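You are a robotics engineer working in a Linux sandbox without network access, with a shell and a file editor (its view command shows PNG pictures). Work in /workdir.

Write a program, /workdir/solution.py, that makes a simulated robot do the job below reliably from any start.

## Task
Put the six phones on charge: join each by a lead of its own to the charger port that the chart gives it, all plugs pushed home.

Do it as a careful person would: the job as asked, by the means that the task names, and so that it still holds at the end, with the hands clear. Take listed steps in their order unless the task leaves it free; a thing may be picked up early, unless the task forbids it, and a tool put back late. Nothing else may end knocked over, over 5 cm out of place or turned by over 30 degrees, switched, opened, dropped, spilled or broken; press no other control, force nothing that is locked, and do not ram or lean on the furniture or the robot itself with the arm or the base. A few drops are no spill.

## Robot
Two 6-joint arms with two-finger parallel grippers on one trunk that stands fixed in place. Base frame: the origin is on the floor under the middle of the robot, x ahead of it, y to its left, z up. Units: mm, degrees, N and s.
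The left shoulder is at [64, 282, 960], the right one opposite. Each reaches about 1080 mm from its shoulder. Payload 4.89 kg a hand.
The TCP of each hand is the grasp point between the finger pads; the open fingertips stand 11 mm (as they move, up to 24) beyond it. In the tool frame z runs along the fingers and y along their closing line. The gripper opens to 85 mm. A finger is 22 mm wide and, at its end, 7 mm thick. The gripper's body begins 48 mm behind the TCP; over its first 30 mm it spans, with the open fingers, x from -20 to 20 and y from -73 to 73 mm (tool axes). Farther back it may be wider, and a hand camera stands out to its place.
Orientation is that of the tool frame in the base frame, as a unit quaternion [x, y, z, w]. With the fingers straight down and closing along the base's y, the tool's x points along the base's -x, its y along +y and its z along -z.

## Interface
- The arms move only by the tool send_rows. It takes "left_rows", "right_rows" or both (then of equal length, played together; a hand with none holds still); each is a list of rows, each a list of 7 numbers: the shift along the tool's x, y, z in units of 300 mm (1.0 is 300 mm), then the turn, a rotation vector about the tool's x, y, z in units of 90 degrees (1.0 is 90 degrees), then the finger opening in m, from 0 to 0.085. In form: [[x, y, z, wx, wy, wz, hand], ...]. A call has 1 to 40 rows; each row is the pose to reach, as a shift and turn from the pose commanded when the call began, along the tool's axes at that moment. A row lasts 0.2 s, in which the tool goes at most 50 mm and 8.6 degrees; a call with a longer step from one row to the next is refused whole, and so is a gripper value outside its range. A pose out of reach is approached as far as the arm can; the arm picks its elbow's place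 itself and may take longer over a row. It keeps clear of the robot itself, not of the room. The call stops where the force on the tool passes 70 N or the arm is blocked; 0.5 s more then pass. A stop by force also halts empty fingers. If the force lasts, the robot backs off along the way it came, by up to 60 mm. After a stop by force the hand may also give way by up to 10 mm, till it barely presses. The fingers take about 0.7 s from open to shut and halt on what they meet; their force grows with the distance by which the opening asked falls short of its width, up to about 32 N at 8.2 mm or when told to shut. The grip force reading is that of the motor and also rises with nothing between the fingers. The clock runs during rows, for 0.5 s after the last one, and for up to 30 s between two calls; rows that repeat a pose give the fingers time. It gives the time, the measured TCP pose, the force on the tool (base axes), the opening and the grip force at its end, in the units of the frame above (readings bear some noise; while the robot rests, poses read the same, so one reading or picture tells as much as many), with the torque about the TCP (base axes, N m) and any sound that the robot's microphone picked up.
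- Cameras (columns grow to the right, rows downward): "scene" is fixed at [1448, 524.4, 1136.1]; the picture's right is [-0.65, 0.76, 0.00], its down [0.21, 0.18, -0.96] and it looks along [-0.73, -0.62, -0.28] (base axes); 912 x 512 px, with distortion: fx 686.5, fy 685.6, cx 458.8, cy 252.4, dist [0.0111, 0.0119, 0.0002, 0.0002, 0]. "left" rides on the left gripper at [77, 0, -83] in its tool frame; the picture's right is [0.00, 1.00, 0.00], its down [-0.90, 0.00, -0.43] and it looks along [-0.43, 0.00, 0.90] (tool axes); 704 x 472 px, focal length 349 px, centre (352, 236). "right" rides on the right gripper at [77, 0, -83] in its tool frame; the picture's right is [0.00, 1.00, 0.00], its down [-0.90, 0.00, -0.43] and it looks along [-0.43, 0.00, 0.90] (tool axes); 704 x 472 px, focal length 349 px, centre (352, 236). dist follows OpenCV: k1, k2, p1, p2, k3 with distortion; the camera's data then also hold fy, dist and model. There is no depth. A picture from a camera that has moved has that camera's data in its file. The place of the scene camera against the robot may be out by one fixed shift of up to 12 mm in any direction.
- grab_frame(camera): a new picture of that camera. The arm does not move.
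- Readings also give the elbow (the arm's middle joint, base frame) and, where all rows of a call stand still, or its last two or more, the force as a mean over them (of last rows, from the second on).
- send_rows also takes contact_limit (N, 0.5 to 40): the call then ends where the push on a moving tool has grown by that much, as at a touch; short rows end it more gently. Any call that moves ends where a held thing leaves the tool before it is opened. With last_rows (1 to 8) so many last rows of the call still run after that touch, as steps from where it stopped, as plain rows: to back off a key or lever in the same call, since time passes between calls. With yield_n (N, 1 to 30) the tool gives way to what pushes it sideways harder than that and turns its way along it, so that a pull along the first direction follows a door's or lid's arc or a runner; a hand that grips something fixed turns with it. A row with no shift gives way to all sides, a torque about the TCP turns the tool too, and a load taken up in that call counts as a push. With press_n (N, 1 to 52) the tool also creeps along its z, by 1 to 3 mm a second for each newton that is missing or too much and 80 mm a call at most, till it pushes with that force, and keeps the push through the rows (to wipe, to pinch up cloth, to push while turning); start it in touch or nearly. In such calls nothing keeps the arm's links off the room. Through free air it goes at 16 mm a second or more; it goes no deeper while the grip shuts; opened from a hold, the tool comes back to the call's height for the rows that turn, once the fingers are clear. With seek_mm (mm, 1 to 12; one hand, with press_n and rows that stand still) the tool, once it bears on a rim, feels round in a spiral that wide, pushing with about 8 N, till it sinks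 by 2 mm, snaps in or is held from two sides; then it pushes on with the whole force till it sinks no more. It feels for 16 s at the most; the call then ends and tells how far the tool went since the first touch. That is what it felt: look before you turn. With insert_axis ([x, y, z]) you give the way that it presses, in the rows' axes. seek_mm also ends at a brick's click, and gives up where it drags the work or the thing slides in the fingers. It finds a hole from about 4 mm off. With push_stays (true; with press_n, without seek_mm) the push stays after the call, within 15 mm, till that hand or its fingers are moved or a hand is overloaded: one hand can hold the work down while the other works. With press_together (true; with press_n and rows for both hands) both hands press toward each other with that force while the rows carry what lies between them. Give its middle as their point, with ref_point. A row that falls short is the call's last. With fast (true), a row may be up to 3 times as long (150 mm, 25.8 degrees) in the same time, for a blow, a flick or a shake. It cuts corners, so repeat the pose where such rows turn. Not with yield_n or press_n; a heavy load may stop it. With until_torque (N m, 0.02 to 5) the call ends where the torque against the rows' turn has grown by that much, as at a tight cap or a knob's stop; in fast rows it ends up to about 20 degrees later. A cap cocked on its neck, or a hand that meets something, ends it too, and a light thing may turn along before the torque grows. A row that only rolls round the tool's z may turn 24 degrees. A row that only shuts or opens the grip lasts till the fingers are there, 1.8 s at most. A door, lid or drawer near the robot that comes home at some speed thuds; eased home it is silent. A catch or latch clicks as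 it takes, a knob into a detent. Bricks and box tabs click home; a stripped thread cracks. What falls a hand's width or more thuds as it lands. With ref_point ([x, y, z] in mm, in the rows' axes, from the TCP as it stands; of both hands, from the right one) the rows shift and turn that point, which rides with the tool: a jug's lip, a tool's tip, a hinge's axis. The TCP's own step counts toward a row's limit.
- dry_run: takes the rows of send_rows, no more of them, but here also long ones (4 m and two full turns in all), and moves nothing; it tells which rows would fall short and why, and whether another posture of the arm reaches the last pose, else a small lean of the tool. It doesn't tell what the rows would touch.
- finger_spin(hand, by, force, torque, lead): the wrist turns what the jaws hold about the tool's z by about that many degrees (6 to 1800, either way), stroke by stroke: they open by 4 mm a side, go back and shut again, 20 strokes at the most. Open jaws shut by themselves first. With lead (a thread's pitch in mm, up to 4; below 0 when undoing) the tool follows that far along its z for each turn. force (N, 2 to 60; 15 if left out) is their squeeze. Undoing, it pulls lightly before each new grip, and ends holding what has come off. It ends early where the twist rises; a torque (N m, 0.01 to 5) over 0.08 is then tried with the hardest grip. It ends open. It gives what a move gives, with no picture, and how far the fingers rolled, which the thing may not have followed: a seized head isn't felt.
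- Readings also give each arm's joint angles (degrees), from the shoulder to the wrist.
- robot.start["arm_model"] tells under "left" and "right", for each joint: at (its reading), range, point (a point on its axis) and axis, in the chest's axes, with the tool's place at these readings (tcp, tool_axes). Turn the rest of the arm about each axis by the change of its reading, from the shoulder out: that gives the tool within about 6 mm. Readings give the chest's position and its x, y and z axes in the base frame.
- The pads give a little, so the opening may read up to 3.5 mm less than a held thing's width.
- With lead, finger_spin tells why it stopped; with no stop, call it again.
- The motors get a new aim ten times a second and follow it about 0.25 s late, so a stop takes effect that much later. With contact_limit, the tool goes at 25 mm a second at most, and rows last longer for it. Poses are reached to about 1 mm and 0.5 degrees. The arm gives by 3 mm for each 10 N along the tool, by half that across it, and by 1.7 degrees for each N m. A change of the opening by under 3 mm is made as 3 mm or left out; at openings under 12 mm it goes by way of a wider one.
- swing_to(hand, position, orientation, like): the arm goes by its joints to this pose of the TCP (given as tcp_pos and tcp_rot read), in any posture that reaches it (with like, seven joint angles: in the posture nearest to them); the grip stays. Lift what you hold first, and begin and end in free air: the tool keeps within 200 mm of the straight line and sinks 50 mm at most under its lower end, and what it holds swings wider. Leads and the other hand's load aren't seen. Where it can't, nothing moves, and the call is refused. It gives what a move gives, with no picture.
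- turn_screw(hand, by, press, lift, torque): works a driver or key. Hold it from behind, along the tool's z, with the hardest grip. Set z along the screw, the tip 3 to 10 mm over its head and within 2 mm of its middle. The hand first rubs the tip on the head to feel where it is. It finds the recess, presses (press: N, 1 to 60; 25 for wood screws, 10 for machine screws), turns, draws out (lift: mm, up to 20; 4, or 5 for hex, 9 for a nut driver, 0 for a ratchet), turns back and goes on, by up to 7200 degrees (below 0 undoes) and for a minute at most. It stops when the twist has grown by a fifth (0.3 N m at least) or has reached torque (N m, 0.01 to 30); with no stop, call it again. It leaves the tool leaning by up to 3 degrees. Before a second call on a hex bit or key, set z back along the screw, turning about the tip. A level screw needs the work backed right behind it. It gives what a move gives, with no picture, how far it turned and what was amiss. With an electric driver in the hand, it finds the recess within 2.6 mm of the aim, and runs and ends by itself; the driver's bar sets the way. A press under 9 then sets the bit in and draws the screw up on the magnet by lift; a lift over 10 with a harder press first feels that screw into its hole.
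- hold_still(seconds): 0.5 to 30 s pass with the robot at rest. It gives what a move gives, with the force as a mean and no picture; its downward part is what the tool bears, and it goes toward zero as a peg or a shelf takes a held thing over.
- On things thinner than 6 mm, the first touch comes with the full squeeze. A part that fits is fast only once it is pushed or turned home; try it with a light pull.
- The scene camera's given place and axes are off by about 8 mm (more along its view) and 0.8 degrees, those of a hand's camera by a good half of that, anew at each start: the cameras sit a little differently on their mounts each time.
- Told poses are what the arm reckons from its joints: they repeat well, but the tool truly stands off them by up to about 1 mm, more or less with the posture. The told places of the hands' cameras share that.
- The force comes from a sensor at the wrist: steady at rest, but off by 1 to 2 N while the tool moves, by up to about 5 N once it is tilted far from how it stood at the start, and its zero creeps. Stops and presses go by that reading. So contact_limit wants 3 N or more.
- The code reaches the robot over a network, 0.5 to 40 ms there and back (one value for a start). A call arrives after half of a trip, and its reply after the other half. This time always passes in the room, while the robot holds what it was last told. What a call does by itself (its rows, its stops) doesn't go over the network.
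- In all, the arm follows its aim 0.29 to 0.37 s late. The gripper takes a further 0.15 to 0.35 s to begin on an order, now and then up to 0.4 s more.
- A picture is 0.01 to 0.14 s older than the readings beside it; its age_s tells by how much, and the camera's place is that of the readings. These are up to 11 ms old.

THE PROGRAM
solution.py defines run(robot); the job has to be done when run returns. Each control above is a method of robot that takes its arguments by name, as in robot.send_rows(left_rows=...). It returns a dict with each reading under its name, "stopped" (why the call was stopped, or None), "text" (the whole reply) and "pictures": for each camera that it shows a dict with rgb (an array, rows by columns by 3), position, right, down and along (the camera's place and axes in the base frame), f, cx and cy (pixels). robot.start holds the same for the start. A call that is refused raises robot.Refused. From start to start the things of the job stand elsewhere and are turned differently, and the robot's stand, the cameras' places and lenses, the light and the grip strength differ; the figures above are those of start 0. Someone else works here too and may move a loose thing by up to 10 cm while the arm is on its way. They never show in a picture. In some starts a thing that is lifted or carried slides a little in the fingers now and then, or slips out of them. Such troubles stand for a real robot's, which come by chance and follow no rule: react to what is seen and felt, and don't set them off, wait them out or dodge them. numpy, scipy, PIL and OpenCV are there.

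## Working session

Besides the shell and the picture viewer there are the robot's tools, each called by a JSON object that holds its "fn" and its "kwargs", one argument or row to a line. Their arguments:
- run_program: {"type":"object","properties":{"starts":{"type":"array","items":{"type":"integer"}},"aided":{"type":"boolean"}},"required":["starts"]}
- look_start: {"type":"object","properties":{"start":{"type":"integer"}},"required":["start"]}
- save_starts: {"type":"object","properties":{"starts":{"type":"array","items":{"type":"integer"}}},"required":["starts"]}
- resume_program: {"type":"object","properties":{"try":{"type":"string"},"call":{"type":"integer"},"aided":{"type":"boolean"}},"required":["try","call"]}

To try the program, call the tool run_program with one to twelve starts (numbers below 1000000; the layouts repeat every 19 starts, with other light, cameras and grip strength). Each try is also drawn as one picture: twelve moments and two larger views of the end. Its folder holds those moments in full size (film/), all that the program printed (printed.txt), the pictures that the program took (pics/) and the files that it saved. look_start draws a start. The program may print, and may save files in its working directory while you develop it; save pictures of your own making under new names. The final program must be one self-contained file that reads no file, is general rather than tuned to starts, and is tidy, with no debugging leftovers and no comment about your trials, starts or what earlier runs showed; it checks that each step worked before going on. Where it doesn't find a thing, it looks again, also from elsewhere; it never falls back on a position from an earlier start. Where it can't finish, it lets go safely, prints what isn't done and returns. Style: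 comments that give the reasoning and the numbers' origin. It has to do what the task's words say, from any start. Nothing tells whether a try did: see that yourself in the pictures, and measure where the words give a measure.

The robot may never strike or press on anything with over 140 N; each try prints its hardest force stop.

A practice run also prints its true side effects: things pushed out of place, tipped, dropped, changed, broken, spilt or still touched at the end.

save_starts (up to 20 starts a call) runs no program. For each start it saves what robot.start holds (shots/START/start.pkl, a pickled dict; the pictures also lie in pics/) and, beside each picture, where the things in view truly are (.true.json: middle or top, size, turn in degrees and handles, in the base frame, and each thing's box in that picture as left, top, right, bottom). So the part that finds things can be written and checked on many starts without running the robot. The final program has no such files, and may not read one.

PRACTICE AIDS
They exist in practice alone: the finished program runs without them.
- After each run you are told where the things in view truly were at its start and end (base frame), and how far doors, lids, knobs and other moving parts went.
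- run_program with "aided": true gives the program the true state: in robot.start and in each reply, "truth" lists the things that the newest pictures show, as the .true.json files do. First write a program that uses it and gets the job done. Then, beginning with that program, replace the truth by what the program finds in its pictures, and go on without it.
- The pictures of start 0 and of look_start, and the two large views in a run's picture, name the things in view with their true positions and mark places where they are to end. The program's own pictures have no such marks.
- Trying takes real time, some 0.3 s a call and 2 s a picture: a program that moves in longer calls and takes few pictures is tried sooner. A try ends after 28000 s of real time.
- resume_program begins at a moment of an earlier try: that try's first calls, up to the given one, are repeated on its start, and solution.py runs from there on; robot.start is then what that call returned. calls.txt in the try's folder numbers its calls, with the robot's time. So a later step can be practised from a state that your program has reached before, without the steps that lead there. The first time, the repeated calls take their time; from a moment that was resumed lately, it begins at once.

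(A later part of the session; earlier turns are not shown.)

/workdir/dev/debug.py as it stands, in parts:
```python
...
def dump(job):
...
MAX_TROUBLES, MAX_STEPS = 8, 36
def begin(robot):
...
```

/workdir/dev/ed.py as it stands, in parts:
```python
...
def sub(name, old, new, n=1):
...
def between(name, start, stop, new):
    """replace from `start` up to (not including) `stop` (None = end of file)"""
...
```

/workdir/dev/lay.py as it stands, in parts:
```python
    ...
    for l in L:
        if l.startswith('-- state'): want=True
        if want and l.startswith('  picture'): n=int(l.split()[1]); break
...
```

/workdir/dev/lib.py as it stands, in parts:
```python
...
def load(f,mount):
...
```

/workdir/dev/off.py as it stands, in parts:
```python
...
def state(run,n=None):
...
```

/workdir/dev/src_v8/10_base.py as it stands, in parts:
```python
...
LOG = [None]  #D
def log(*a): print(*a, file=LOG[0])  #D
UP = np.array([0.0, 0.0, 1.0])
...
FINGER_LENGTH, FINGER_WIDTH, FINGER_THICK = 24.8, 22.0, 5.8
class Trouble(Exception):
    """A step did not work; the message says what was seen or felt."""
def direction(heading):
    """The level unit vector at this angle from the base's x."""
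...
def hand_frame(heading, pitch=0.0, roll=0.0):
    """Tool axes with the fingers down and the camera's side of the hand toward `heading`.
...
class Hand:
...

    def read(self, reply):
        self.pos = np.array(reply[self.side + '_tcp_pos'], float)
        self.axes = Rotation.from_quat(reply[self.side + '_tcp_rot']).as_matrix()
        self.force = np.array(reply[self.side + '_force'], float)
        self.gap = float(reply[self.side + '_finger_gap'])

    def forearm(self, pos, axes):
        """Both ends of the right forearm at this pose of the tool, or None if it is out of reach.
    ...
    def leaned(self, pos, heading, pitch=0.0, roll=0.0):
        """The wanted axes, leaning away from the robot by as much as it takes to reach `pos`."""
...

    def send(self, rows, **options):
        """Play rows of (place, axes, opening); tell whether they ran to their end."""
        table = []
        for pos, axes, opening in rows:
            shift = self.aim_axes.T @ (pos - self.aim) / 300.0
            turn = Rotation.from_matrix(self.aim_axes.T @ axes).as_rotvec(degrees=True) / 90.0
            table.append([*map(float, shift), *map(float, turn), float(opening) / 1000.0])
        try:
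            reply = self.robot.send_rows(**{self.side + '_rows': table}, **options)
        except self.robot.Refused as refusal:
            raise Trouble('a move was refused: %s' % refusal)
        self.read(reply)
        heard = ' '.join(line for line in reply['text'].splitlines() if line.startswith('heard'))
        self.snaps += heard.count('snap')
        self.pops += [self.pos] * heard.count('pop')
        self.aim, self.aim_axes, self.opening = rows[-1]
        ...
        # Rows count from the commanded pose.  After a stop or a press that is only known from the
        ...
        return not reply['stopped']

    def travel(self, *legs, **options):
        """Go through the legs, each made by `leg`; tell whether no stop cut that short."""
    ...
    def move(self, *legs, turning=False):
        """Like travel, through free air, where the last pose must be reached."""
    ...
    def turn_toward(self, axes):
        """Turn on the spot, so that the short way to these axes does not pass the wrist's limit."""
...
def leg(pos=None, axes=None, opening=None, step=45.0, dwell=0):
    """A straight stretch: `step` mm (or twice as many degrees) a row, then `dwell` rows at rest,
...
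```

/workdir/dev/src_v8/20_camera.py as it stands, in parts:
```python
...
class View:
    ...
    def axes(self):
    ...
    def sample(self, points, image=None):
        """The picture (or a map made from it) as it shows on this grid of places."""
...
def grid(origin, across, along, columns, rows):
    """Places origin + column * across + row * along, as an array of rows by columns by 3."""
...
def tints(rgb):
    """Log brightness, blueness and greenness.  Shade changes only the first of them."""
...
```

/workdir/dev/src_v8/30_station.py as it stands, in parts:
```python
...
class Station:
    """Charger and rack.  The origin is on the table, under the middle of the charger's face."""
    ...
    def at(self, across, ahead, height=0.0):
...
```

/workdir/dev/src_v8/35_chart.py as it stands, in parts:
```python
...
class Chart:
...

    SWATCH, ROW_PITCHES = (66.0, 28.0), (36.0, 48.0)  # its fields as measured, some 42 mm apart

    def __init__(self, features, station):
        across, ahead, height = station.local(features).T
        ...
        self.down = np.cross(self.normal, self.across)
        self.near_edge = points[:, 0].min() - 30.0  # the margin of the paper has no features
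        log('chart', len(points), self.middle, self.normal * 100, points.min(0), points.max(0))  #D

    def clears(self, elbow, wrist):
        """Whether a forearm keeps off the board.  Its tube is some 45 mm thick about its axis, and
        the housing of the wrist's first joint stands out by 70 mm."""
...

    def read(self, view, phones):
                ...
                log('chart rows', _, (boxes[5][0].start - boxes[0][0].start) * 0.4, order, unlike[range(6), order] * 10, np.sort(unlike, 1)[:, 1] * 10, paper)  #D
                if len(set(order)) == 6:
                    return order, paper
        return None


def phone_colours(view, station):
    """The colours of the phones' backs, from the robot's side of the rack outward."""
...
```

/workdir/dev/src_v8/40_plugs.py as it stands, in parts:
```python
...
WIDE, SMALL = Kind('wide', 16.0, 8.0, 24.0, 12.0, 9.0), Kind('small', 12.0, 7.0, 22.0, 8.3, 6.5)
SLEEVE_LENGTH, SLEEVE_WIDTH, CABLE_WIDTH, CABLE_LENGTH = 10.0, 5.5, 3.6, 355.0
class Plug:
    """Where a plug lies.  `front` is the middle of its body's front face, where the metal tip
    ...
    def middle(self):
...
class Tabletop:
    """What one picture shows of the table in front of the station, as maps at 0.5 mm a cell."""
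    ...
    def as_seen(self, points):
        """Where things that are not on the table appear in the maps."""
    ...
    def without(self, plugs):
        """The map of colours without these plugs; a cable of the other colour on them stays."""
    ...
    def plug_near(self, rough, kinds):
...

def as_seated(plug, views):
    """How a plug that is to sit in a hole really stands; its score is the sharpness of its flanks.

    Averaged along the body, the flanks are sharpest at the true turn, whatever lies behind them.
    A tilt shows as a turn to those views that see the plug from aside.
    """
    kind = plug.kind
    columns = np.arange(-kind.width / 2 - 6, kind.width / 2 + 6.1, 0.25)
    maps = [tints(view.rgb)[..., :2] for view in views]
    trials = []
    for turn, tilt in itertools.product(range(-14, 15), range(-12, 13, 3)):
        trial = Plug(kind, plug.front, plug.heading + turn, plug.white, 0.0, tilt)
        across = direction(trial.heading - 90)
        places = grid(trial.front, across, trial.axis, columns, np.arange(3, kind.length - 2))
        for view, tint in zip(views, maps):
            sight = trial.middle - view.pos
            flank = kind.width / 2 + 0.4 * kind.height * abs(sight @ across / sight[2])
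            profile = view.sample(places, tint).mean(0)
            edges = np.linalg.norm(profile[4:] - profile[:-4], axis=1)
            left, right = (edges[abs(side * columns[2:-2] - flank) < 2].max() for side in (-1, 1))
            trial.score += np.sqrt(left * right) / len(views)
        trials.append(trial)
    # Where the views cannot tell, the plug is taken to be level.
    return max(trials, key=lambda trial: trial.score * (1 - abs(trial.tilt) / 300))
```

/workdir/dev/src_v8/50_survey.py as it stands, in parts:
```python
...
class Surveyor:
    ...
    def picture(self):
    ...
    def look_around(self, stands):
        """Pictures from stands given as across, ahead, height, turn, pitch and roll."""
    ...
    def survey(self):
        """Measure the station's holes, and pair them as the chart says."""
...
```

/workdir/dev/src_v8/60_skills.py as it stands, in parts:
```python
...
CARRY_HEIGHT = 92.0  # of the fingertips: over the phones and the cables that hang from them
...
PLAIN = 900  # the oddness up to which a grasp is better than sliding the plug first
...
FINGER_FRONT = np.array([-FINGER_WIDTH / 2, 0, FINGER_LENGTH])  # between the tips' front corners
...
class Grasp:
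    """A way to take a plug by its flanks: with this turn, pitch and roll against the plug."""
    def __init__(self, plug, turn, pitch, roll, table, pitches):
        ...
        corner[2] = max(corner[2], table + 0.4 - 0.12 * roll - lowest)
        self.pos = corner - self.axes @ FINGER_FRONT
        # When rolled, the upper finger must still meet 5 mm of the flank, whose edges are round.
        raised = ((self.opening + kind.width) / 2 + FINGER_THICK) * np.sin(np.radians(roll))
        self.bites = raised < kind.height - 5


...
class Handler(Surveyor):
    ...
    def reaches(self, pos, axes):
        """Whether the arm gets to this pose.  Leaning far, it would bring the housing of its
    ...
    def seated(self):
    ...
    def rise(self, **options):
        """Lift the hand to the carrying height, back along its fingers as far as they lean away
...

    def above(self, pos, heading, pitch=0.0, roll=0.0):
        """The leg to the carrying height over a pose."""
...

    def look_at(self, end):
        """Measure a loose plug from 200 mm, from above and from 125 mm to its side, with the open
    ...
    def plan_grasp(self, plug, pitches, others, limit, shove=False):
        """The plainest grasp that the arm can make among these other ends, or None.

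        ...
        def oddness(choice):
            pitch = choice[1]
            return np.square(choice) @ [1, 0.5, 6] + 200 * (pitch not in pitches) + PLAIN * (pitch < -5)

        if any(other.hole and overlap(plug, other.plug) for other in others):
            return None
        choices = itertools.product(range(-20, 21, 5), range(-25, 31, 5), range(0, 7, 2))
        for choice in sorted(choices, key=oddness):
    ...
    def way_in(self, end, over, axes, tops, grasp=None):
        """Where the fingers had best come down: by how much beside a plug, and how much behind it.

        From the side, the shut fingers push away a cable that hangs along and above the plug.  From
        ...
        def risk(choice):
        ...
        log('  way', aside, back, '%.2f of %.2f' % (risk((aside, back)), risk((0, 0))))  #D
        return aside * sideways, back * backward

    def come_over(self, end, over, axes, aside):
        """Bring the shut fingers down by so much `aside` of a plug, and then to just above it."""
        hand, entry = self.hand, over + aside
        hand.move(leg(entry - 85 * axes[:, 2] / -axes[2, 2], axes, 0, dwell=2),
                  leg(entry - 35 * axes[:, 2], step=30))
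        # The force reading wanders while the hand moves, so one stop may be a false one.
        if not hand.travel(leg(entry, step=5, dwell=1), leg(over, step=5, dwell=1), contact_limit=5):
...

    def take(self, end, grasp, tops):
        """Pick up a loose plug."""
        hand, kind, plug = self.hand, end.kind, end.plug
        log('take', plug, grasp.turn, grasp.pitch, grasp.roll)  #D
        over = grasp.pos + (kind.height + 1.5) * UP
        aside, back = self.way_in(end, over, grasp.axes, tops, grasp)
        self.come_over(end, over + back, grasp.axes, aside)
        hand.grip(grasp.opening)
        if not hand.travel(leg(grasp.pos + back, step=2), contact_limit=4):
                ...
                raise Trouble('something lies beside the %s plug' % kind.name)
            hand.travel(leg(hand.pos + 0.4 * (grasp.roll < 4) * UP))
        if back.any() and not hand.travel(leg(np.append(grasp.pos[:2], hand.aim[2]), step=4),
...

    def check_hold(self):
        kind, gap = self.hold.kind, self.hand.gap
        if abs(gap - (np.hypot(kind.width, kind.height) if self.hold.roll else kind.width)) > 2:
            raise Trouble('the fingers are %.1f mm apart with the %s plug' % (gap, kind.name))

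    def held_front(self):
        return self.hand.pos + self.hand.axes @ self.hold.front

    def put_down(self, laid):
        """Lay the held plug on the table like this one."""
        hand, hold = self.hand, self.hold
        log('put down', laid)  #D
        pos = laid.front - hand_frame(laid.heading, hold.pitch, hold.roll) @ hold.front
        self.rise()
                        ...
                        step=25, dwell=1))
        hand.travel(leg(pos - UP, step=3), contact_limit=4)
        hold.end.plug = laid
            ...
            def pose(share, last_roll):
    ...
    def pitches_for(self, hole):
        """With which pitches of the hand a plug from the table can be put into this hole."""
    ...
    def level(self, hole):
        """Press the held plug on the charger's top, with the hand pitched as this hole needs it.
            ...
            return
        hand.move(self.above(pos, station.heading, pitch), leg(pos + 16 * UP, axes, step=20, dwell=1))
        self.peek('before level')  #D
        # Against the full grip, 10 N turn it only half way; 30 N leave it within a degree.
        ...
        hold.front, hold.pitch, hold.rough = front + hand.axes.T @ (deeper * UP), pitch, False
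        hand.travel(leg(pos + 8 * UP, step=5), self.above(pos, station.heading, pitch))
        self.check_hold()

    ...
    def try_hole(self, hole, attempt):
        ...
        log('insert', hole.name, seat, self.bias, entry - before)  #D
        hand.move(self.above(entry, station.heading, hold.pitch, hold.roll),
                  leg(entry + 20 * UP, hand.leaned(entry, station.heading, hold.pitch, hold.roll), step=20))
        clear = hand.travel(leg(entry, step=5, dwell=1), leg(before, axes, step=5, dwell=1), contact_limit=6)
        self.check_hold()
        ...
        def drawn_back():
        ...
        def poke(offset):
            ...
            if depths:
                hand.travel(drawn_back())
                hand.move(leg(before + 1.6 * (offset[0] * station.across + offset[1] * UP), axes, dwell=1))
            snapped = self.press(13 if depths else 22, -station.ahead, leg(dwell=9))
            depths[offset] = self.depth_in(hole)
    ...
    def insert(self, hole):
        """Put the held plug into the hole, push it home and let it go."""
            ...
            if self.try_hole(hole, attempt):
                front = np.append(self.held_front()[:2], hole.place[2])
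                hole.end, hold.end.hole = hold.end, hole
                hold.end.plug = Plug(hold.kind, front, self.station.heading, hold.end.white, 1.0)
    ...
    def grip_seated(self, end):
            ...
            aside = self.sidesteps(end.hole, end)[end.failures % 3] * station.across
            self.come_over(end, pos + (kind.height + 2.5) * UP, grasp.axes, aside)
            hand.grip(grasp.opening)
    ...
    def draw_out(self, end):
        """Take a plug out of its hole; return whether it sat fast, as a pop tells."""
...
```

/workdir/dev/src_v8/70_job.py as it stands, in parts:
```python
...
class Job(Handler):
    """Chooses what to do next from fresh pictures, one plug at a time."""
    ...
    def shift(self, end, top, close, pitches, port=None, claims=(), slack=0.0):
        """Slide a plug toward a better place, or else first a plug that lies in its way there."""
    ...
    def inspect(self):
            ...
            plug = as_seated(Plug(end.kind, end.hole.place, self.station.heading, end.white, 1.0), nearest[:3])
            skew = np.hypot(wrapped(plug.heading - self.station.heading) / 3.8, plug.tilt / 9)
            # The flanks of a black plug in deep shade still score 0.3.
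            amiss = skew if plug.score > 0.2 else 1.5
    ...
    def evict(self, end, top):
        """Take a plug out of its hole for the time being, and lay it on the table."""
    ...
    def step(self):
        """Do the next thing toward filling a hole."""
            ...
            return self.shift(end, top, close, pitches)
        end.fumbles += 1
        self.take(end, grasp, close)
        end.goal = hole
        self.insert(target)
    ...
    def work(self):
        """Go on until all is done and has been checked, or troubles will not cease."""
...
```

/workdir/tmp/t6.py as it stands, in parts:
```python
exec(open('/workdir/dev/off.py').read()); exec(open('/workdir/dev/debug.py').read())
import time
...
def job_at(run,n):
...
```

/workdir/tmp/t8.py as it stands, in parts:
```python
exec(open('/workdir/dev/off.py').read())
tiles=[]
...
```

```bash
cd /workdir; cat > tmp/e1.py <<'EOF'
import sys; sys.path.insert(0,'/workdir/dev')
from ed import *
between(P,'''

def as_seated(plug, views):''',None,'''
def as_seated(plug, views):
    """How a plug that is to sit in a hole really stands; its score is the sharpness of its flanks.

    Averaged along the plug, the flanks of body and sleeve are sharpest at the true turn, whatever
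    lies behind them.  A tilt shows as a turn to those views that see the plug from aside.
    """
    kind = plug.kind
    columns, shifts = np.arange(-14, 14.1, 0.25), np.arange(-2.5, 2.6, 0.25)
    parts = ((kind.width, kind.height, np.arange(2, kind.length - 1)),
             (SLEEVE_WIDTH - 0.5, 0, kind.length + np.arange(2, SLEEVE_LENGTH - 1)))
    maps = [np.ascontiguousarray(tints(view.rgb)[..., :2]) for view in views]
    trials = []
    for turn, tilt in itertools.product(range(-12, 13), range(-12, 13, 3)):
        trial = Plug(kind, plug.front, plug.heading + turn, plug.white, 0.0, tilt)
        across = direction(trial.heading - 90)
        for view, tint in zip(views, maps):
            sight, sharpness = trial.middle - view.pos, 0
            for width, height, rows in parts:
                flank = width / 2 + 0.4 * height * abs(sight @ across / sight[2])
                profile = view.sample(grid(trial.front, across, trial.axis, columns, rows), tint).mean(0)
                edges = np.linalg.norm(profile[6:] - profile[:-6], axis=1)
                left, right = (np.interp(shifts + side * flank, columns[3:-3], edges) for side in (-1, 1))
                sharpness += np.sqrt(left * right) / len(parts)
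            trial.score += sharpness.max() / len(views)
        trials.append(trial)
    # Where the views cannot tell, the plug is taken to be level.
    return max(trials, key=lambda trial: trial.score * (1 - abs(trial.tilt) / 300))
''')
sub(J,'''/ 3.8, plug.tilt / 9)
            # The flanks of a black plug in deep shade still score 0.3.''','''/ 3.6, plug.tilt / 11)
            # The flanks of a black plug in deep shade still score 0.4.''')
sub(H,'''    SWATCH, ROW_PITCHES = (66.0, 28.0), (36.0, 48.0)  # its fields as measured, some 42 mm apart
''','''    SWATCH, ROW_PITCHES = (66.0, 28.0), (36.0, 48.0)  # its fields as measured, some 42 mm apart
    MARGINS = (236.0, 76.0)  # from the middle of the first field to the near edge and to the top
''')
sub(H,'''        self.near_edge = points[:, 0].min() - 30.0  # the margin of the paper has no features
''','''        self.corner = None  # at the top of the edge next to the robot; found by `read`
''')
between(H,'''        """Whether a forearm keeps off the board.''','''    def read(''','''        """Whether a forearm keeps off the board.  Its tube is 76 mm thick, and the housing of the
        wrist's first joint stands out by up to 70 mm; 10 mm are added for errors."""
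        beyond = np.linspace(elbow, wrist, 40) - self.corner
        outside = np.maximum(-beyond @ np.column_stack([self.across, self.down]), 0)
        apart = np.hypot(np.maximum(beyond @ self.normal, 0), np.linalg.norm(outside, axis=1))
        return apart.min() > 48 and apart[-1] > 80

''')
sub(H,'''                if len(set(order)) == 6:
''','''                if len(set(order)) == 6:
                    self.corner = (places[boxes[0]].mean((0, 1)) - self.MARGINS[0] * self.across
                                   - self.MARGINS[1] * self.down)
''')
sub(K,'''                front = np.append(self.held_front()[:2], hole.place[2])
''','''                front = hole.place + self.bias * self.station.across
''')
EOF
python tmp/e1.py; sh dev/build.sh; cat dev/lib.py | head -20; cat dev/build.sh
cat > tmp/t10.py <<'EOF'
exec(open('/workdir/tmp/t6.py').read().split("if __name__")[0])
LOG[0]=open('/dev/null','w')
RR={0:'032_start0',1:'028_start1',2:'027_start2',3:'032_start3',4:'028_start4',5:'027_start5',6:'032_start6',7:'034_start26',8:'035_start46',9:'034_start66',10:'032_start10',11:'034_start87',12:'035_start31',13:'035_start51',14:'035_start71',15:'035_start91',16:'035_start111',17:'035_start131',18:'035_start151'}
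def chart_fix(j,run):
    L=open('/workdir/runs/%s/log.txt'%run).read().splitlines()
    pics=[int(l.split()[1]) for l in L if l.startswith('  picture')]
    ph=phone_colours(load(pic(run,pics[0]),j.mount),j.station)
    for n in pics[2:4]:
        if j.chart.read(load(pic(run,n),j.mount),ph): return True
def cl(j,pos,axes):
    f=j.hand.forearm(pos,axes)
    if f is None: return '-'
    c=j.chart; b=np.linspace(*f,40)-c.corner; o=np.maximum(-b@np.column_stack([c.across,c.down]),0); a=np.hypot(np.maximum(b@c.normal,0),np.linalg.norm(o,axis=1))
    return '%.0f/%.0f'%(a[-1],a.min())
if __name__=='__main__':
  corners={}
  for k,run in RR.items():
    D=state(run); j=job_at(run,D['n']); ok=chart_fix(j,run); corners[run]=j.chart.corner
    red=[h for h in j.holes if h.name.startswith('phone 6')][0]; blue=[h for h in j.holes if h.name.startswith('phone 5')][0]
    need=next(r for r in range(0,40) if j.reaches(red.place-hand_frame(90,0,r)@[-19.5,0,14]+12*j.station.ahead,hand_frame(90,0,r)))
    print(k,ok,j.chart.corner.round(),' '.join(''.join(str(p//5) for p in j.pitches_for(h)) or '-' for h in j.holes),'red',need,cl(j,red.place-hand_frame(90,0,28)@[-19.5,0,14],hand_frame(90,0,28)),'yellow lean',cl(j,j.holes[9].place-hand_frame(90,0,28)@[-19.5,0,14],hand_frame(90,0,28)))
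  pickle.dump(corners,open('/workdir/tmp/corners.pkl','wb'))
EOF
python tmp/t10.py
```

```text
import glob,json,os,sys
exec(''.join(open(f).read() for f in sorted(glob.glob('/workdir/src/*.py'))))
def load(f,mount):
    f=f[:-4] if f.endswith('.png') else f
    c=json.load(open(f+'.json'));c['rgb']=cv2.imread(f+'.png')[...,::-1].copy();v=View(c,mount);v.name=f;return v
def save(name,rgb): cv2.imwrite('/workdir/tmp/'+name,np.clip(rgb,0,255).astype('u1')[...,::-1] if rgb.ndim==3 else np.clip(rgb,0,255).astype('u1'))
cd /workdir
if [ "$1" = final ]; then cat src/*.py | grep -v '#D$' > solution.py; else cat src/*.py dev/debug.py $1 > solution.py; fi
python -m py_compile solution.py
0 True [ 665. -439. 1115.] 23 0123 0123 0123 0123 0123 0123 0123 0123 0123 0123 - red 18 153/125 yellow lean 142/142
1 True [ 617. -464. 1114.] 0123 0123 0123 0123 0123 0123 0123 0123 0123 0123 0123 - red 14 147/114 yellow lean 125/123
2 True [ 631. -472. 1113.] 0123 0123 0123 0123 0123 0123 0123 0123 0123 012 012 - red 14 111/111 yellow lean 126/126
3 True [ 644. -465. 1114.] 23 0123 0123 0123 0123 0123 0123 0123 0123 0123 0123 - red 18 141/141 yellow lean 162/162
4 True [ 618. -600. 1115.] 0123 0123 0123 0123 0123 0123 0123 0123 0123 0123 0123 - red 10 170/170 yellow lean 200/200
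5 True [ 596. -401. 1113.] 23 0123 0123 0123 0123 0123 0123 01 01 01 01 - red 18 96/80 yellow lean 101/101
6 True [ 634. -460. 1114.] 0123 0123 0123 0123 0123 0123 0123 0123 012 012 012 - red 14 105/105 yellow lean 116/116
7 True [ 605. -441. 1115.] 23 0123 0123 0123 0123 0123 0123 0123 0123 0123 0123 - red 18 128/119 yellow lean 138/138
8 True [ 636. -402. 1115.] 23 0123 0123 0123 0123 0123 0123 012 012 0123 0123 - red 18 140/87 yellow lean 108/106
9 True [ 604. -394. 1114.] 23 0123 0123 0123 0123 0123 0123 01 012 012 012 - red 18 118/76 yellow lean 103/97
10 True [ 601. -512. 1114.] 23 0123 0123 0123 0123 0123 0123 0123 0123 0123 0123 - red 18 138/138 yellow lean 181/181
11 True [ 691. -384. 1114.] 2 012 012 012 0123 0123 0123 0123 01 01 01 - red 18 89/75 yellow lean 92/92
12 True [ 580. -419. 1112.] 23 0123 0123 0123 0123 0123 0123 012 0123 0123 0123 - red 18 159/96 yellow lean 133/120
13 True [ 590. -404. 1115.] 23 0123 0123 0123 0123 0123 0123 012 012 0123 012 - red 18 156/82 yellow lean 119/105
14 True [ 625. -396. 1115.] 23 0123 0123 0123 0123 0123 0123 01 01 01 012 - red 18 105/79 yellow lean 101/99
15 True [ 639. -495. 1115.] 23 0123 0123 0123 0123 0123 0123 0123 0123 0123 0123 - red 18 155/155 yellow lean 185/185
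16 True [ 636. -392. 1114.] 2 012 0123 0123 0123 0123 0123 01 01 01 01 - red 18 92/77 yellow lean 95/95
17 True [ 649. -368. 1113.] 2 0123 012 012 012 012 0123 01 0 01 0 - red 18 101/57 yellow lean 75/74
18 True [ 631. -449. 1113.] 23 0123 0123 0123 0123 0123 0123 0123 0123 0123 0123 - red 18 160/131 yellow lean 153/151
```

```bash
cd /workdir; cat > tmp/t11.py <<'EOF'
exec(open('/workdir/dev/off.py').read())
from multiprocessing import Pool
def flanked(plug,tops):
    slanted,top=tops; kind=plug.kind; out=[]
    for side in (-1,1):
        places=grid(plug.front-(plug.middle[2]-top.station.table-2)*UP,side*direction(plug.heading-90),direction(plug.heading),kind.width/2+np.arange(2,5.1,0.5),np.arange(2,kind.length+1))
        a=top.read(top.without([plug]).sum(2),top.as_seen(places)); b=slanted.read(slanted.cover,slanted.as_seen(places))
        out.append(np.minimum(a,b).max(1).mean())
    return out
def do(run):
    L=open('/workdir/runs/%s/log.txt'%run).read().splitlines(); pics=[]; res=[]; D=state(run); st=Station(*D['station'][:2]); st.cast=D['station'][2]
    for i,l in enumerate(L):
        if l.startswith('  picture'): pics.append(int(l.split()[1]))
        m=re.match(r'take (\w)(\w)\(([-\d]+),([-\d]+),([-\d]+) q([-\d.]+)( z[^)]*)?\) (.*)',l)
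        if not m: continue
        kind=WIDE if m.group(1)=='w' else SMALL; tops=[Tabletop(load(pic(run,c),D['mount']),st) for c in pics[-2:]]
        p=Plug(kind,np.zeros(3),float(m.group(5)),m.group(2)=='w',1); p.front=np.array([float(m.group(3)),float(m.group(4)),st.table+kind.height/2])-kind.length/2*p.axis
        p=tops[1].plug_near(p,[kind]); f=flanked(p,tops)
        seg=[]
        for x in L[i+1:]:
            if x.startswith(('-- state','insert','level')): break
            seg.append(x)
        ts=[(float(re.search(r' t ([\d.]+)',x).group(1)),float(re.search(r'gap ([\d.]+)',x).group(1)),x) for x in seg if x.startswith('    r ')]
        shut=[(round(b[0]-a[0],1),b[1]) for a,b in zip(ts,ts[1:]) if b[2].startswith('    r 1 ') and a[1]-b[1]>4]
        way=[x.strip() for x in seg if x.startswith('  way')]; tr=[x[8:50] for x in seg if x.startswith('TROUBLE')]
        res.append((max(f),'%s %d %s %s %.2f %.2f %s %s %s'%(run[2:].replace('_start','/'),pics[-1],m.group(0)[5:].replace(' q','q'),'',*f,way,shut,tr)))
    return res
runs=[os.path.basename(r) for r in sorted(glob.glob('/workdir/runs/03[245]_*'))]
res=sum(Pool(4).map(do,runs),[]); res.sort(reverse=True)
print(len(res)); print('\n'.join(r[1] for r in res[:48])); print('--- low ones with trouble'); print('\n'.join(r[1] for r in res[48:] if not r[1].endswith('[]')))
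EOF
time python tmp/t11.py | tr -d "'" | cut -c1-170
```

```text
193
4/46 64 sw(806,13,92q0.73) 0 0 0  0.95 0.14 [way 6 -4 1.28 of 1.86] [(2.0, 12.0)] []
5/46 65 sw(806,13,90q0.73) 0 0 0  0.94 0.09 [way 6 0 1.11 of 1.85] [(5.7, 12.3)] []
5/46 46 sw(790,20,89q0.73) 0 0 0  0.94 0.10 [way 6 -12 0.76 of 1.69] [(1.3, 12.0)] [the small plug is caught under something, ]
4/46 576 sb(787,169,329q0.65) 10 10 0  0.07 0.90 [way 0 -8 0.73 of 0.88] [(1.7, 12.0)] [the small plug is caught under something, ]
4/46 46 sw(790,20,90q0.72) 0 0 0  0.88 0.14 [way 6 -12 0.72 of 1.62] [(1.5, 12.7)] [the small plug is caught under something, ]
2/3 454 sb(589,-3,102q0.51) 0 0 0  0.79 0.02 [] [(1.5, 12.1)] []
5/46 84 sb(901,19,143q0.65) 10 -5 4  0.01 0.78 [way -30 32 1.80 of 0.04] [(1.7, 2.5)] [the fingers closed to 2.5 mm on the small ]
5/46 272 sb(758,-32,98q0.73) 0 0 0  0.02 0.74 [way 24 0 0.20 of 1.24] [(1.3, 12.0)] []
5/131 659 sw(846,-26,86q0.74 z744.1 t7.2) 0 0 0  0.09 0.71 [way -18 16 1.26 of 2.14] [(1.2, 2.4)] [the fingers closed to 2.4 mm on the small ]
2/3 423 wb(617,-11,99q0.61) 0 0 0  0.67 0.09 [] [] [something lies beside the wide plug]
4/66 65 sb(835,22,100q0.64) 0 0 0  0.02 0.59 [way 0 -24 0.25 of 1.77] [(1.2, 12.0)] []
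2/3 161 ww(894,-20,97q0.55) 0 10 0  0.56 0.07 [] [(1.3, 16.0)] []
5/31 342 sb(830,-11,84q0.51 z751.1 t30.9) 0 0 0  0.04 0.54 [way 6 -12 1.05 of 2.16] [(1.5, 2.0)] [the fingers closed to 2.0 mm on the small ]
4/87 336 wb(623,-28,103q0.70) 0 0 0  0.02 0.53 [way 0 0 0.05 of 0.05] [(1.4, 16.0)] []
5/91 200 ww(912,-31,44q0.74 z751.5 t-9.5) 0 15 2  0.47 0.09 [way -18 0 0.70 of 1.41] [(1.3, 16.1)] []
5/71 437 sb(596,13,41q0.65) 0 0 0  0.47 0.14 [way -6 -32 0.63 of 3.24] [(1.5, 12.0)] []
5/111 419 wb(792,27,89q0.69) 0 0 0  0.06 0.40 [way -6 -24 0.70 of 1.34] [(1.5, 16.1)] []
5/51 331 wb(634,50,82q0.68) 0 0 0  0.34 0.39 [way 6 -24 0.30 of 2.89] [(1.4, 16.0)] []
5/51 351 sb(590,53,31q0.71) -10 0 0  0.03 0.37 [way 0 -16 0.19 of 1.09] [(1.2, 12.0)] []
4/66 380 wb(616,5,100q0.66) 0 0 0  0.13 0.35 [way 6 -16 0.21 of 3.24] [(1.5, 16.0)] []
2/6 353 wb(637,30,89q0.58) 0 0 0  0.16 0.31 [] [(1.2, 16.0)] []
4/26 411 sw(651,12,54q0.80) 0 0 0  0.11 0.27 [way 6 0 0.33 of 0.49] [(1.2, 11.9)] []
5/131 578 sw(856,-10,90q0.74 z746.2 t18.8) 0 0 0  0.07 0.26 [way 6 4 0.25 of 0.35] [(1.3, 12.0)] [the right hand was held up at [835. -93. 8]
5/131 356 sw(852,-13,81q0.76 z758.4 t7.9) 0 0 0  0.23 0.26 [way 0 0 0.14 of 0.14] [(1.3, 12.4)] []
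5/131 533 sw(856,-8,90q0.74 z746.8 t21.7) -10 0 4  0.08 0.24 [way 6 4 0.25 of 0.32] [(1.5, 12.4)] []
5/131 444 sw(864,-17,94q0.75 z745.9 t16.8) 0 0 0  0.03 0.23 [way 6 4 0.22 of 0.28] [(1.5, 12.4)] []
5/131 399 sw(860,-13,91q0.75 z746.4 t19.5) -5 0 4  0.11 0.22 [way 6 4 0.19 of 0.24] [(1.3, 12.4)] []
2/3 324 ww(701,-7,110q0.71) 0 0 0  0.21 0.12 [] [(1.5, 16.0)] []
5/46 27 ww(837,10,64q0.80) 0 0 0  0.08 0.21 [way 0 0 0.19 of 0.19] [(1.3, 16.0)] []
5/51 69 sb(840,31,78q0.71) 0 0 0  0.20 0.10 [way 0 12 0.24 of 0.77] [(1.2, 12.0)] []
4/26 27 ww(867,-10,87q0.78) 0 0 0  0.05 0.20 [way 0 -4 0.13 of 0.13] [(1.2, 15.8)] []
5/151 397 wb(588,19,33q0.68) 5 10 0  0.20 0.04 [way 0 0 1.21 of 1.21] [(1.2, 15.9)] []
2/10 54 sw(806,-2,75q0.74) 0 0 0  0.05 0.19 [] [(1.2, 12.0)] []
5/131 489 sw(857,-11,85q0.75 z746.5 t20.3) -5 0 2  0.09 0.19 [way 6 4 0.23 of 0.31] [(1.4, 12.0)] []
2/6 322 sw(664,-73,108q0.70) 0 0 0  0.06 0.19 [] [] [something lies beside the small plug]
5/131 312 sw(864,-17,96q0.75 z745.6 t15.5) 0 0 0  0.03 0.19 [way 6 8 0.25 of 0.31] [(1.4, 12.0)] []
5/151 27 ww(833,24,85q0.76) 0 0 0  0.11 0.18 [way 0 0 0.14 of 0.14] [(1.4, 15.9)] []
2/6 174 sw(903,9,89q0.74) -5 10 2  0.18 0.03 [] [] [something lies beside the small plug]
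5/151 342 ww(696,-12,85q0.79) 0 0 0  0.18 0.11 [way 0 0 0.12 of 0.12] [(1.2, 15.9)] []
2/6 54 sw(799,-37,57q0.72) 0 0 0  0.18 0.11 [] [(1.2, 12.1)] []
5/51 196 ww(946,-57,102q0.69) -10 10 6  0.17 0.02 [way 0 0 0.03 of 0.03] [(1.5, 16.3)] []
5/131 172 ww(965,-19,54q0.77) -10 20 4  0.17 0.13 [way 0 0 0.20 of 0.20] [(1.3, 16.4)] []
4/46 27 ww(837,10,64q0.80) 0 0 0  0.10 0.17 [way 0 0 0.16 of 0.16] [(1.3, 16.0)] []
2/6 31 ww(837,-34,85q0.70) 0 0 0  0.17 0.16 [] [(1.2, 16.0)] []
5/51 277 ww(701,-9,121q0.82) 0 0 0  0.12 0.16 [way 0 0 0.14 of 0.14] [(1.3, 16.0)] []
5/71 261 ww(939,-57,75q0.70) -5 10 2  0.04 0.16 [way 0 0 0.22 of 0.03] [(1.2, 16.4)] []
5/131 267 sw(872,-25,107q0.79 z744.5 t9.3) 0 0 0  0.04 0.16 [way 6 4 0.21 of 0.27] [(1.3, 12.0)] []
4/26 174 ww(951,12,52q0.77) 0 20 0  0.14 0.16 [way 0 -28 0.32 of 0.37] [(1.3, 15.8)] []
--- low ones with trouble
4/46 460 wb(881,-8,143q0.75) 0 0 0  0.01 0.13 [way 0 0 0.03 of 0.03] [] [something lies beside the wide plug]
5/111 200 ww(944,-55,117q0.72) 20 -25 0  0.13 0.01 [way 0 0 0.02 of 0.02] [(1.4, 16.5)] [the wide plug is caught under something, o]
5/31 252 ww(938,-43,117q0.71 z741.8 t0.0) 10 -10 6  0.12 0.04 [way -6 0 0.34 of 0.02] [(1.3, 16.4)] [the right hand was held up at [884. -98. 8]
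4/46 475 wb(881,-8,143q0.75) 0 0 0  0.03 0.11 [way 0 0 0.17 of 0.14] [] [something lies beside the wide plug]
5/31 226 ww(920,-35,104q0.75 z741.8 t0.0) 0 10 4  0.11 0.05 [way -24 8 0.30 of 1.24] [(2.1, 0.0)] [the fingers closed to 0.0 mm on the wide p]
4/26 281 sb(811,-7,50q0.72 z745.3 t11.1) 0 0 0  0.03 0.10 [way 0 -12 0.60 of 1.26] [] [something lies beside the small plug]
5/71 227 ww(943,-49,120q0.72) 5 -20 6  0.10 0.06 [way -6 0 0.05 of 0.00] [(1.5, 16.4)] [the right hand was held up at [884. -98. 8]
5/91 183 ww(954,-60,63q0.70) 0 15 0  0.07 0.10 [way 0 0 0.14 of 0.14] [(1.3, 16.1)] [the wide plug is caught under something, o]
5/111 308 ww(938,-57,107q0.70) -10 5 6  0.10 0.02 [way 0 0 0.33 of 0.64] [(1.5, 16.5)] [the wide plug is caught under something, o]
2/0 259 wb(762,-8,92q0.63 z745.6 t8.0) 0 0 0  0.00 0.09 [] [] [something lies beside the wide plug]
5/111 229 ww(921,-42,113q0.79) -5 10 4  0.08 0.04 [way -30 0 0.35 of 1.37] [(1.5, 0.0)] [the fingers closed to 0.0 mm on the wide p]
5/151 164 sw(939,-43,74q0.78) 0 15 2  0.07 0.03 [way 0 -20 0.31 of 0.33] [] [something lies beside the small plug]
4/66 234 ww(930,-56,110q0.72) -15 10 4  0.07 0.03 [way -24 0 0.57 of 0.09] [] [the way to the wide plug is barred]
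2/3 482 wb(613,-96,72q0.57) 10 -15 2  0.07 0.03 [] [(1.5, 0.0)] [the fingers closed to 0.0 mm on the wide p]
5/91 257 wb(780,-4,47q0.72) 0 0 0  0.01 0.07 [way 0 0 0.07 of 0.07] [(1.3, 7.9)] [the fingers closed to 7.9 mm on the wide p]
5/111 582 wb(622,-2,122q0.71) 0 0 0  0.01 0.05 [way 0 -8 0.12 of 0.52] [(1.3, 16.1)] [the wide plug is caught under something, o]
5/91 292 wb(770,-6,34q0.52 z748.8 t0.0) 0 0 0  0.00 0.04 [way 0 0 0.05 of 0.40] [(1.3, 8.4)] [the fingers closed to 8.4 mm on the wide p]
4/26 292 sb(811,-8,47q0.73 z745.3 t11.2) 0 0 0  0.04 0.02 [way -12 -12 0.73 of 0.89] [] [something lies beside the small plug]
2/3 377 wb(668,32,113q0.69) 0 0 0  0.01 0.03 [] [(1.3, 0.0)] [the fingers closed to 0.0 mm on the wide p]
5/31 412 sb(803,148,327q0.55 z743.1 t9.4) 0 5 0  0.00 0.00 [way 0 4 0.37 of 0.71] [(1.5, 6.8)] [the fingers closed to 6.8 mm on the small ]
real	0m35.535s
user	1m6.432s
sys	0m3.500s
```

```bash
cd /workdir; for r in 035_start31 035_start71 035_start111 035_start131; do grep -B3 "TROUBLE the right hand was held" runs/$r/log.txt | cut -c1-220; echo; done; grep -n "send_rows" runs/035_start71/calls.txt | sed -n '1,2p' | cut -c1-200; grep -i "short\|block" runs/035_start71/calls.txt | head -5 | cut -c1-300
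```

```text
hold [-13.8  -0.   27.1] 16.4
    r 6 aim [915.5 -39.3 854.6] at [915.9 -39.7 854.2] F [ 0.  -0.2  0.2] gap 16.4 t 549.5  
    r 10 aim [884.4 -98.9 825.1] at [884.2 -97.6 829.5] F [-3.3  1.7  7.7] gap 15.9 t 552.1  
TROUBLE the right hand was held up at [884. -98. 830.]

hold [-11.6  -0.   31.3] 16.4
    r 6 aim [910.2 -42.  856.2] at [910.6 -42.  855.9] F [0.1 0.4 0. ] gap 16.4 t 479.3  
    r 10 aim [ 884.8 -101.3  827.7] at [884.2 -97.6 834.2] F [-4.8  7.2 11.8] gap 15.9 t 482.0  
TROUBLE the right hand was held up at [884. -98. 834.]

overview [ww(713,-6,77 q0.80), sw(676,1,78 q0.80), ww(938,-56,109 q0.69), wb(792,26,92 q0.65), sb(756,32,82 q0.72), wb(621,-2,120 q0.74), sb(590,-23,121 q0.72)]
===== ww(938,-56,109 q0.69) for port 1
    r 9 aim [ 911.6 -113.2  875.2] at [ 906.  -107.2  929. ] F [-0.7  0.3  0.5] gap 0.0 t 640.1  
TROUBLE the right hand was held up at [ 906. -107.  929.]

    r 2 aim [856.2  -5.7 772.2] at [855.7  -5.7 772.2] F [-0.7  0.8 -1.6] gap 12.0 t 1143.9  
    r 5 aim [854.9  -5.7 856. ] at [855.2  -5.8 855.9] F [-0.1  1.  -1.8] gap 12.0 t 1147.9  
    r 7 aim [834.8 -92.8 825.3] at [834.7 -92.8 825.3] F [-0.7  0.6  0.1] gap 0.0 t 1149.7 stopped in row 7 (right hand): the held thing left the tool; the comma 
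TROUBLE the right hand was held up at [835. -93. 825.]

1:1 2.1 s send_rows
2:2 4.5 s send_rows
```

```bash
cd /workdir; grep -n "leaned(" src/*.py | cut -c1-170; cat dev/s.py; ls dev; python - <<'EOF'
import pickle
for s in range(19):
    st=pickle.load(open('/workdir/shots/%d/start.pkl'%s,'rb')); print(s,st['right_tcp_pos'],end='; ')
EOF
```

```text
src/10_base.py:93:    def leaned(self, pos, heading, pitch=0.0, roll=0.0):
src/10_base.py:157:            self.move(leg(self.pos, self.leaned(self.pos, bearing + (now + then) / 2)), turning=True)
src/50_survey.py:27:        self.hand.move(leg(pos, self.hand.leaned(pos, heading, pitch, roll), 85, dwell=dwell))
src/60_skills.py:144:        return leg(over, self.hand.leaned(over, heading, pitch, roll), step=35, dwell=1)
src/60_skills.py:332:                    leg(pos + 20 * UP, hand.leaned(pos + 20 * UP, laid.heading, hold.pitch, hold.roll),
src/60_skills.py:496:                  leg(entry + 20 * UP, hand.leaned(entry, station.heading, hold.pitch, hold.roll), step=20))
src/60_skills.py:609:        hand.travel(leg(out, hand.leaned(out, station.heading, 15), step=10, dwell=1), contact_limit=4)
"""short log view: s.py RUN [from-state [to-state]]"""
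import sys,re
a=sys.argv; lo=int(a[2]) if len(a)>2 else 0; hi=int(a[3]) if len(a)>3 else 1e9
n=0; out=''
for l in open('/workdir/runs/%s/log.txt'%a[1]):
    w=l.split()
    if l.startswith('-- state'): n=int(w[2]); out+='\nS%d'%n if lo<=n<=hi else ''; continue
    if not n or not lo<=n<=hi or not w: continue
    if re.match(r'    [rl] ',l):
        if 'heard' in l and 'snap' not in l: out+=' HEARD'+l[l.index('heard')+5:].strip()
        if 'stopped' in l and 'force on the tool changed' not in l: out+=' STOP:'+l[l.index('stopped'):].strip()[-45:]
        continue
    if w[0]=='overview':
        hid=re.findall(r"\('\?', (\w\w\([^)]*\))",l); continue
    if w[0] in('adopt','hold','pressed','truth','inspect','single','overlay','risks') or w[0].startswith('['): continue
    if w[0]=='picture': out+='[%s]'%w[1]
    elif w[0]=='=====': m=re.search(r'===== (.*) for (\w+) (\d)',l); out+=' %s%s>%s%s'%('?'*(m[1] in hid),m[1],m[2],m[3])
    elif w[0]=='close': out+=' '+' '.join(w[2:]).strip(')')
    elif w[0]=='take': out+=' take'+','.join(w[-3:])
    elif w[0]=='way': out+=' e%s/%s'%(w[1],w[2])*(w[1:3]!=['0','0'])
    elif w[0]=='insert': out+=' ins'+l[l.rindex('[')+1:].split()[0].strip('0.-')*0+(' side%.0f'%float(l[l.rindex('[')+1:].split()[0]) if abs(float(l[l.rindex('[')+1:].split()[0]))>1 else '')
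    elif w[0]=='try': out+=' t'+w[4]
    elif w[0]=='rock': out+=' r'+w[4]
    elif w[0]=='in': out+=re.sub(r' +',' ',l[l.index('hand')+4:l.rindex('[')]).rstrip()
    elif w[0]=='SEATED': out+=' OK'+re.sub(r' +',' ',l[l.index('('):l.index(' F ')]).replace('(0, 0)','').replace(' off','')
    elif w[0]=='shift': out+=' shift %s>%s'%(w[1],l.split(' to ')[1].split()[0][2:])
    elif w[0]=='at': out+=' @%s %s'%(w[1][3:],w[2].strip(')'))
    elif w[0]=='slide': out+=' sl'+','.join(w[-3:])
    else: out+=' '+' '.join(w)
print(re.sub(r' z74[1-4]\.\d t0\.0','',out))
ba.py
base.py
build.sh
collect.py
debug.py
e1.py
e2.py
e3.py
e4.py
e5.py
e6.py
e7.py
e8.py
e9.py
ed.py
fetch.py
lag.py
lay.py
lib.py
mont.py
off.py
ov.py
p.py
reach.py
resume.txt
s.py
src_v1
src_v2
src_v3
src_v4
src_v5
src_v6
src_v7
src_v8
st.py
stations.py
t_arm.py
t_cal.py
t_chart.py
t_feat.py
t_hole.py
t_link.py
t_loc.py
t_plan.py
t_plug.py
t_top.py
t_top2.py
t_top3.py
t_x.py
tri.py
tri2.py
x1.py
x2.py
x3.py
x4.py
0 [666.2, -222.9, 1047.5]; 1 [506.8, -238.9, 1102.2]; 2 [524.0, -198.8, 1060.1]; 3 [620.9, -271.9, 1059.5]; 4 [634.6, -295.7, 1031.5]; 5 [584.1, -263.9, 996.8]; 6 [513.9, -223.8, 1093.7]; 7 [602.4, -260.1, 1090.4]; 8 [521.6, -205.3, 1000.4]; 9 [496.6, -261.2, 1007.4]; 10 [514.7, -223.1, 1051.9]; 11 [533.8, -271.7, 1039.5]; 12 [607.4, -191.0, 1053.7]; 13 [576.2, -193.7, 1002.4]; 14 [584.5, -192.8, 1051.6]; 15 [494.5, -264.6, 1091.1]; 16 [496.9, -260.8, 1093.3]; 17 [604.9, -202.6, 1077.1]; 18 [621.0, -183.4, 1060.0]; 
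```

```bash
cd /workdir; cat > tmp/e2.py <<'EOF'
import sys; sys.path.insert(0,'/workdir/dev')
from ed import *
between(B,'''    def leaned(self''','''    def send(''','''    def leaned(self, pos, axes):
        """These axes, leaning away from the robot by as much as it takes to reach `pos`."""
        choices = Rotation.from_euler('y', -np.arange(0, 51, 2)[:, None], degrees=True).as_matrix() @ axes
        return next((choice for choice in choices if self.forearm(pos, choice) is not None), axes)

''')
sub(B,"self.leaned(self.pos, bearing + (now + then) / 2)","self.leaned(self.pos, hand_frame(bearing + (now + then) / 2))")
sub(V,"self.hand.leaned(pos, heading, pitch, roll)","self.hand.leaned(pos, hand_frame(heading, pitch, roll))")
between(K,'''    def above(self''','''    def look_at(''','''    def above(self, pos, axes):
        """The leg to the carrying height over a pose."""
        over = np.append(pos[:2], self.station.table + CARRY_HEIGHT + FINGER_LENGTH)
        return leg(over, self.hand.leaned(over, axes), step=35, dwell=1)

''')
between(K,'''        pos = laid.front - hand_frame(laid.heading, hold.pitch''','''        hand.travel(leg(pos - UP, step=3)''','''        axes = hand_frame(laid.heading, hold.pitch, hold.roll)
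        pos = laid.front - axes @ hold.front
        self.rise()
        hand.turn_toward(axes)
        hand.travel(self.above(pos, axes), leg(pos + 20 * UP, hand.leaned(pos + 20 * UP, axes), step=25, dwell=1))
''')
sub(K,'''        hand.move(self.above(pos, station.heading, pitch), leg(pos + 16 * UP, axes, step=20, dwell=1))
''','''        # Until it has turned, one end of the plug hangs lower.
        hover = pos + (16 + 0.4 * abs(pitch - hold.pitch)) * UP
        hand.move(self.above(pos, axes), leg(hover, axes, step=20, dwell=1))
''')
sub(K,"self.above(pos, station.heading, pitch))\n        self.check_hold()","self.above(pos, axes))\n        self.check_hold()")
sub(K,'''        hand.move(self.above(entry, station.heading, hold.pitch, hold.roll),
                  leg(entry + 20 * UP, hand.leaned(entry, station.heading, hold.pitch, hold.roll), step=20))
''','''        hand.move(self.above(entry, axes), leg(entry + 20 * UP, hand.leaned(entry, axes), step=20))
''')
sub(K,"hand.leaned(out, station.heading, 15)","hand.leaned(out, hand_frame(station.heading, 15))")
sub(K,'''        hand.move(leg(entry - 85 * axes[:, 2] / -axes[2, 2], axes, 0, dwell=2),
                  leg(entry - 35 * axes[:, 2], step=30))
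''','''        high = entry - 85 * axes[:, 2] / -axes[2, 2]
        hand.move(leg(high, hand.leaned(high, axes), 0, dwell=2), leg(entry - 35 * axes[:, 2], axes, step=30))
''')
# rolled grasps
sub(K,'''        # When rolled, the upper finger must still meet 5 mm of the flank, whose edges are round.
        raised = ((self.opening + kind.width) / 2 + FINGER_THICK) * np.sin(np.radians(roll))
        self.bites = raised < kind.height - 5
''','''        # When rolled, the upper finger must still meet 3 mm of the flank, whose edges are round.
        raised = ((self.opening - 8 + kind.width) / 2 + FINGER_THICK) * np.sin(np.radians(roll))
        self.bites = raised < kind.height - 3.2
''')
sub(K,'''            pitch = choice[1]
            return np.square(choice) @ [1, 0.5, 6] + 200 * (pitch not in pitches) + PLAIN * (pitch < -5)
''','''            _, pitch, roll = choice
            return (np.square(choice) @ [1, 0.5, 6] + 200 * (pitch not in pitches) + 300 * (roll > 6)
                    + PLAIN * (pitch < -5))
''')
sub(K,"range(-25, 31, 5), range(0, 7, 2))","range(-25, 31, 5), range(0, 13, 2))")
sub(K,"hand.travel(leg(hand.pos + 0.4 * (grasp.roll < 4) * UP))","hand.travel(leg(hand.pos + (0.4 - 0.1 * grasp.roll) * UP))")
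# hemmed in
sub(K,'''    def come_over(self''','''    def hemmed(self, plug, tops):
        """Whether a cable runs along a plug's flank.  The fingers would pinch it too, and fling its
        lead about.  One that is high above the plug shows there in only one of the pictures."""
        slanted, top = tops
        foot = np.append(plug.front[:2], self.station.table + CABLE_WIDTH / 2)
        places = [grid(foot, direction(plug.heading + turn), direction(plug.heading),
                       plug.kind.width / 2 + np.arange(2, 5.1, 0.5), np.arange(2, plug.kind.length + 1))
                  for turn in (-90, 90)]
        others = top.without([plug]).sum(2)
        return any(np.minimum(top.read(others, top.as_seen(flank)),
                              slanted.read(slanted.cover, slanted.as_seen(flank))).max(1).mean() > 0.65
                   for flank in places)

    def come_over(self''')
sub(K,'''        """Where the fingers had best come down: by how much beside a plug, and how much behind it.
''','''        """Where the fingers had best come down: by how much beside a plug, and how much behind it,
        and about how many cables they will meet even so.
''')
sub(K,"        return aside * sideways, back * backward\n","        return aside * sideways, back * backward, risk((aside, back))\n")
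sub(K,'''    def take(self, end, grasp, tops):
        """Pick up a loose plug."""
''','''    def take(self, end, grasp, aside, back):
        """Pick up a loose plug, with the fingers coming down so far `aside` and `back` from it."""
''')
sub(K,'''        over = grasp.pos + (kind.height + 1.5) * UP
        aside, back = self.way_in(end, over, grasp.axes, tops, grasp)
        self.come_over(end, over + back, grasp.axes, aside)
''','''        self.come_over(end, grasp.over + back, grasp.axes, aside)
''')
sub(K,'''        self.pos = corner - self.axes @ FINGER_FRONT
''','''        self.pos = corner - self.axes @ FINGER_FRONT
        self.over = self.pos + (kind.height + 1.5) * UP  # where the shut fingers just clear the plug
''')
sub(K,"self.come_over(end, pos + (kind.height + 2.5) * UP, grasp.axes, aside)","self.come_over(end, grasp.over + UP, grasp.axes, aside)")
sub(J,'''        end.fumbles += 1
        self.take(end, grasp, close)
''','''        aside, back, risk = self.way_in(end, grasp.over, grasp.axes, close, grasp)
        if end.shifts < 2 and (risk > 1.3 or self.hemmed(end.plug, close)):
            log('  hemmed')  #D
            return self.shift(end, top, close, pitches)
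        end.fumbles += 1
        self.take(end, grasp, aside, back)
''')
# red hold
between(K,'''    def check_hold(self):''','''    def held_front(''','''    def check_hold(self):
        """The grip's width tells whether the plug is still there, and has not rolled in it."""
        kind, gap = self.hold.kind, self.hand.gap
        if self.hold.roll:
            # The pads give by 0.2 mm; another 0.4 mm are lost when the plug rolls by 14 degrees.
            sound = -0.6 < gap - np.hypot(kind.width, kind.height) < 2
        else:
            sound = abs(gap - kind.width) < 2
        if not sound:
            raise Trouble('the fingers are %.1f mm apart with the %s plug' % (gap, kind.name))

''')
sub(K,'''                hand.travel(drawn_back())
                hand.move(''','''                hand.travel(drawn_back())
                self.check_hold()
                hand.move(''')
EOF
python tmp/e2.py; grep -n "gap 13\.\|gap 12\.[5-9]" runs/035_start{51,71,151}/log.txt | awk '{for(i=1;i<=NF;i++) if($i=="gap") print $(i+1)}' | sort | uniq -c | tr '\n' ' '
cat > dev/x10.py <<'EOF'


def facts(job, tag, end):
    job.picture()
    for t in job.truth:
        if t['name'].startswith(end.kind.name + ' ' + ('white' if end.white else 'black')): log('  fact', tag, np.round(t['centre']), (t['yaw'] - 90) % 360, t['tilt'], t['foot_top_z'])
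def hang(job, end, across, ahead, heading=0):
    hand, st = job.hand, job.station
    hole = end.hole; job.draw_out(end)
    high = st.at(across, ahead, 470); ax = hand_frame(st.heading + heading)
    hand.travel(leg(high, hand.leaned(high, ax), step=10, dwell=8), contact_limit=4)
    log('HANG', end.kind.name, hand.pos); job.robot.grab_frame(camera='scene'); log('  picture', job.robot.n)
    facts(job, 'high', end.twin)
    mid = st.at(across, ahead, 290)
    hand.travel(leg(mid, hand.leaned(mid, ax), step=12, dwell=2)); job.robot.grab_frame(camera='scene'); log('  picture', job.robot.n)
    facts(job, 'mid', end.twin)
    low = st.at(across, ahead, 117)
    hand.travel(leg(low, hand.leaned(low, ax), step=15, dwell=2))
    job.insert(hole)
    job.look_around(job.OVERVIEWS[:1]); facts(job, 'after', end.twin)
def run(robot):
    job = begin(robot); x = round(robot.start['right_tcp_pos'][0])
    job.survey(); job.survey = lambda: None
    global MAX_STEPS
    if x in (576, 584, 585):
        rolls = itertools.cycle([12, 12, 10, 10] if x == 576 else [10, 10, 12, 12]); MAX_STEPS = 7
        job.SEQUENCE = (3, 2, 1, 0, 4, 5)
        def plan(plug, pitches, others, limit, shove=False):
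            if limit < PLAIN: return Job.plan_grasp(job, plug, pitches, others, limit, shove)
            g = Job.plan_grasp(job, plug, pitches, others, limit, shove)
            return g and Grasp(plug, 0, g.pitch, next(rolls), job.station.table, pitches)
        job.plan_grasp = plan
        try: job.work()
        except Abort: pass
    else:
        job.step(); wide = job.seated()[0]
        try:
            if x == 507:
                for across, ahead in ((30, 120), (-60, 150), (60, 60), (0, 180)): hang(job, wide, across, ahead)
            else:
                job.step(); job.evict(wide, job.top)
                for across, ahead in ((0, 120), (-60, 150), (40, 60), (0, 180)): hang(job, wide.twin, across, ahead)
        except Trouble as t: log('TROUBLE', t)
EOF
sh dev/build.sh dev/x10.py
```

```text
      2 12.5      35 13.6 
```

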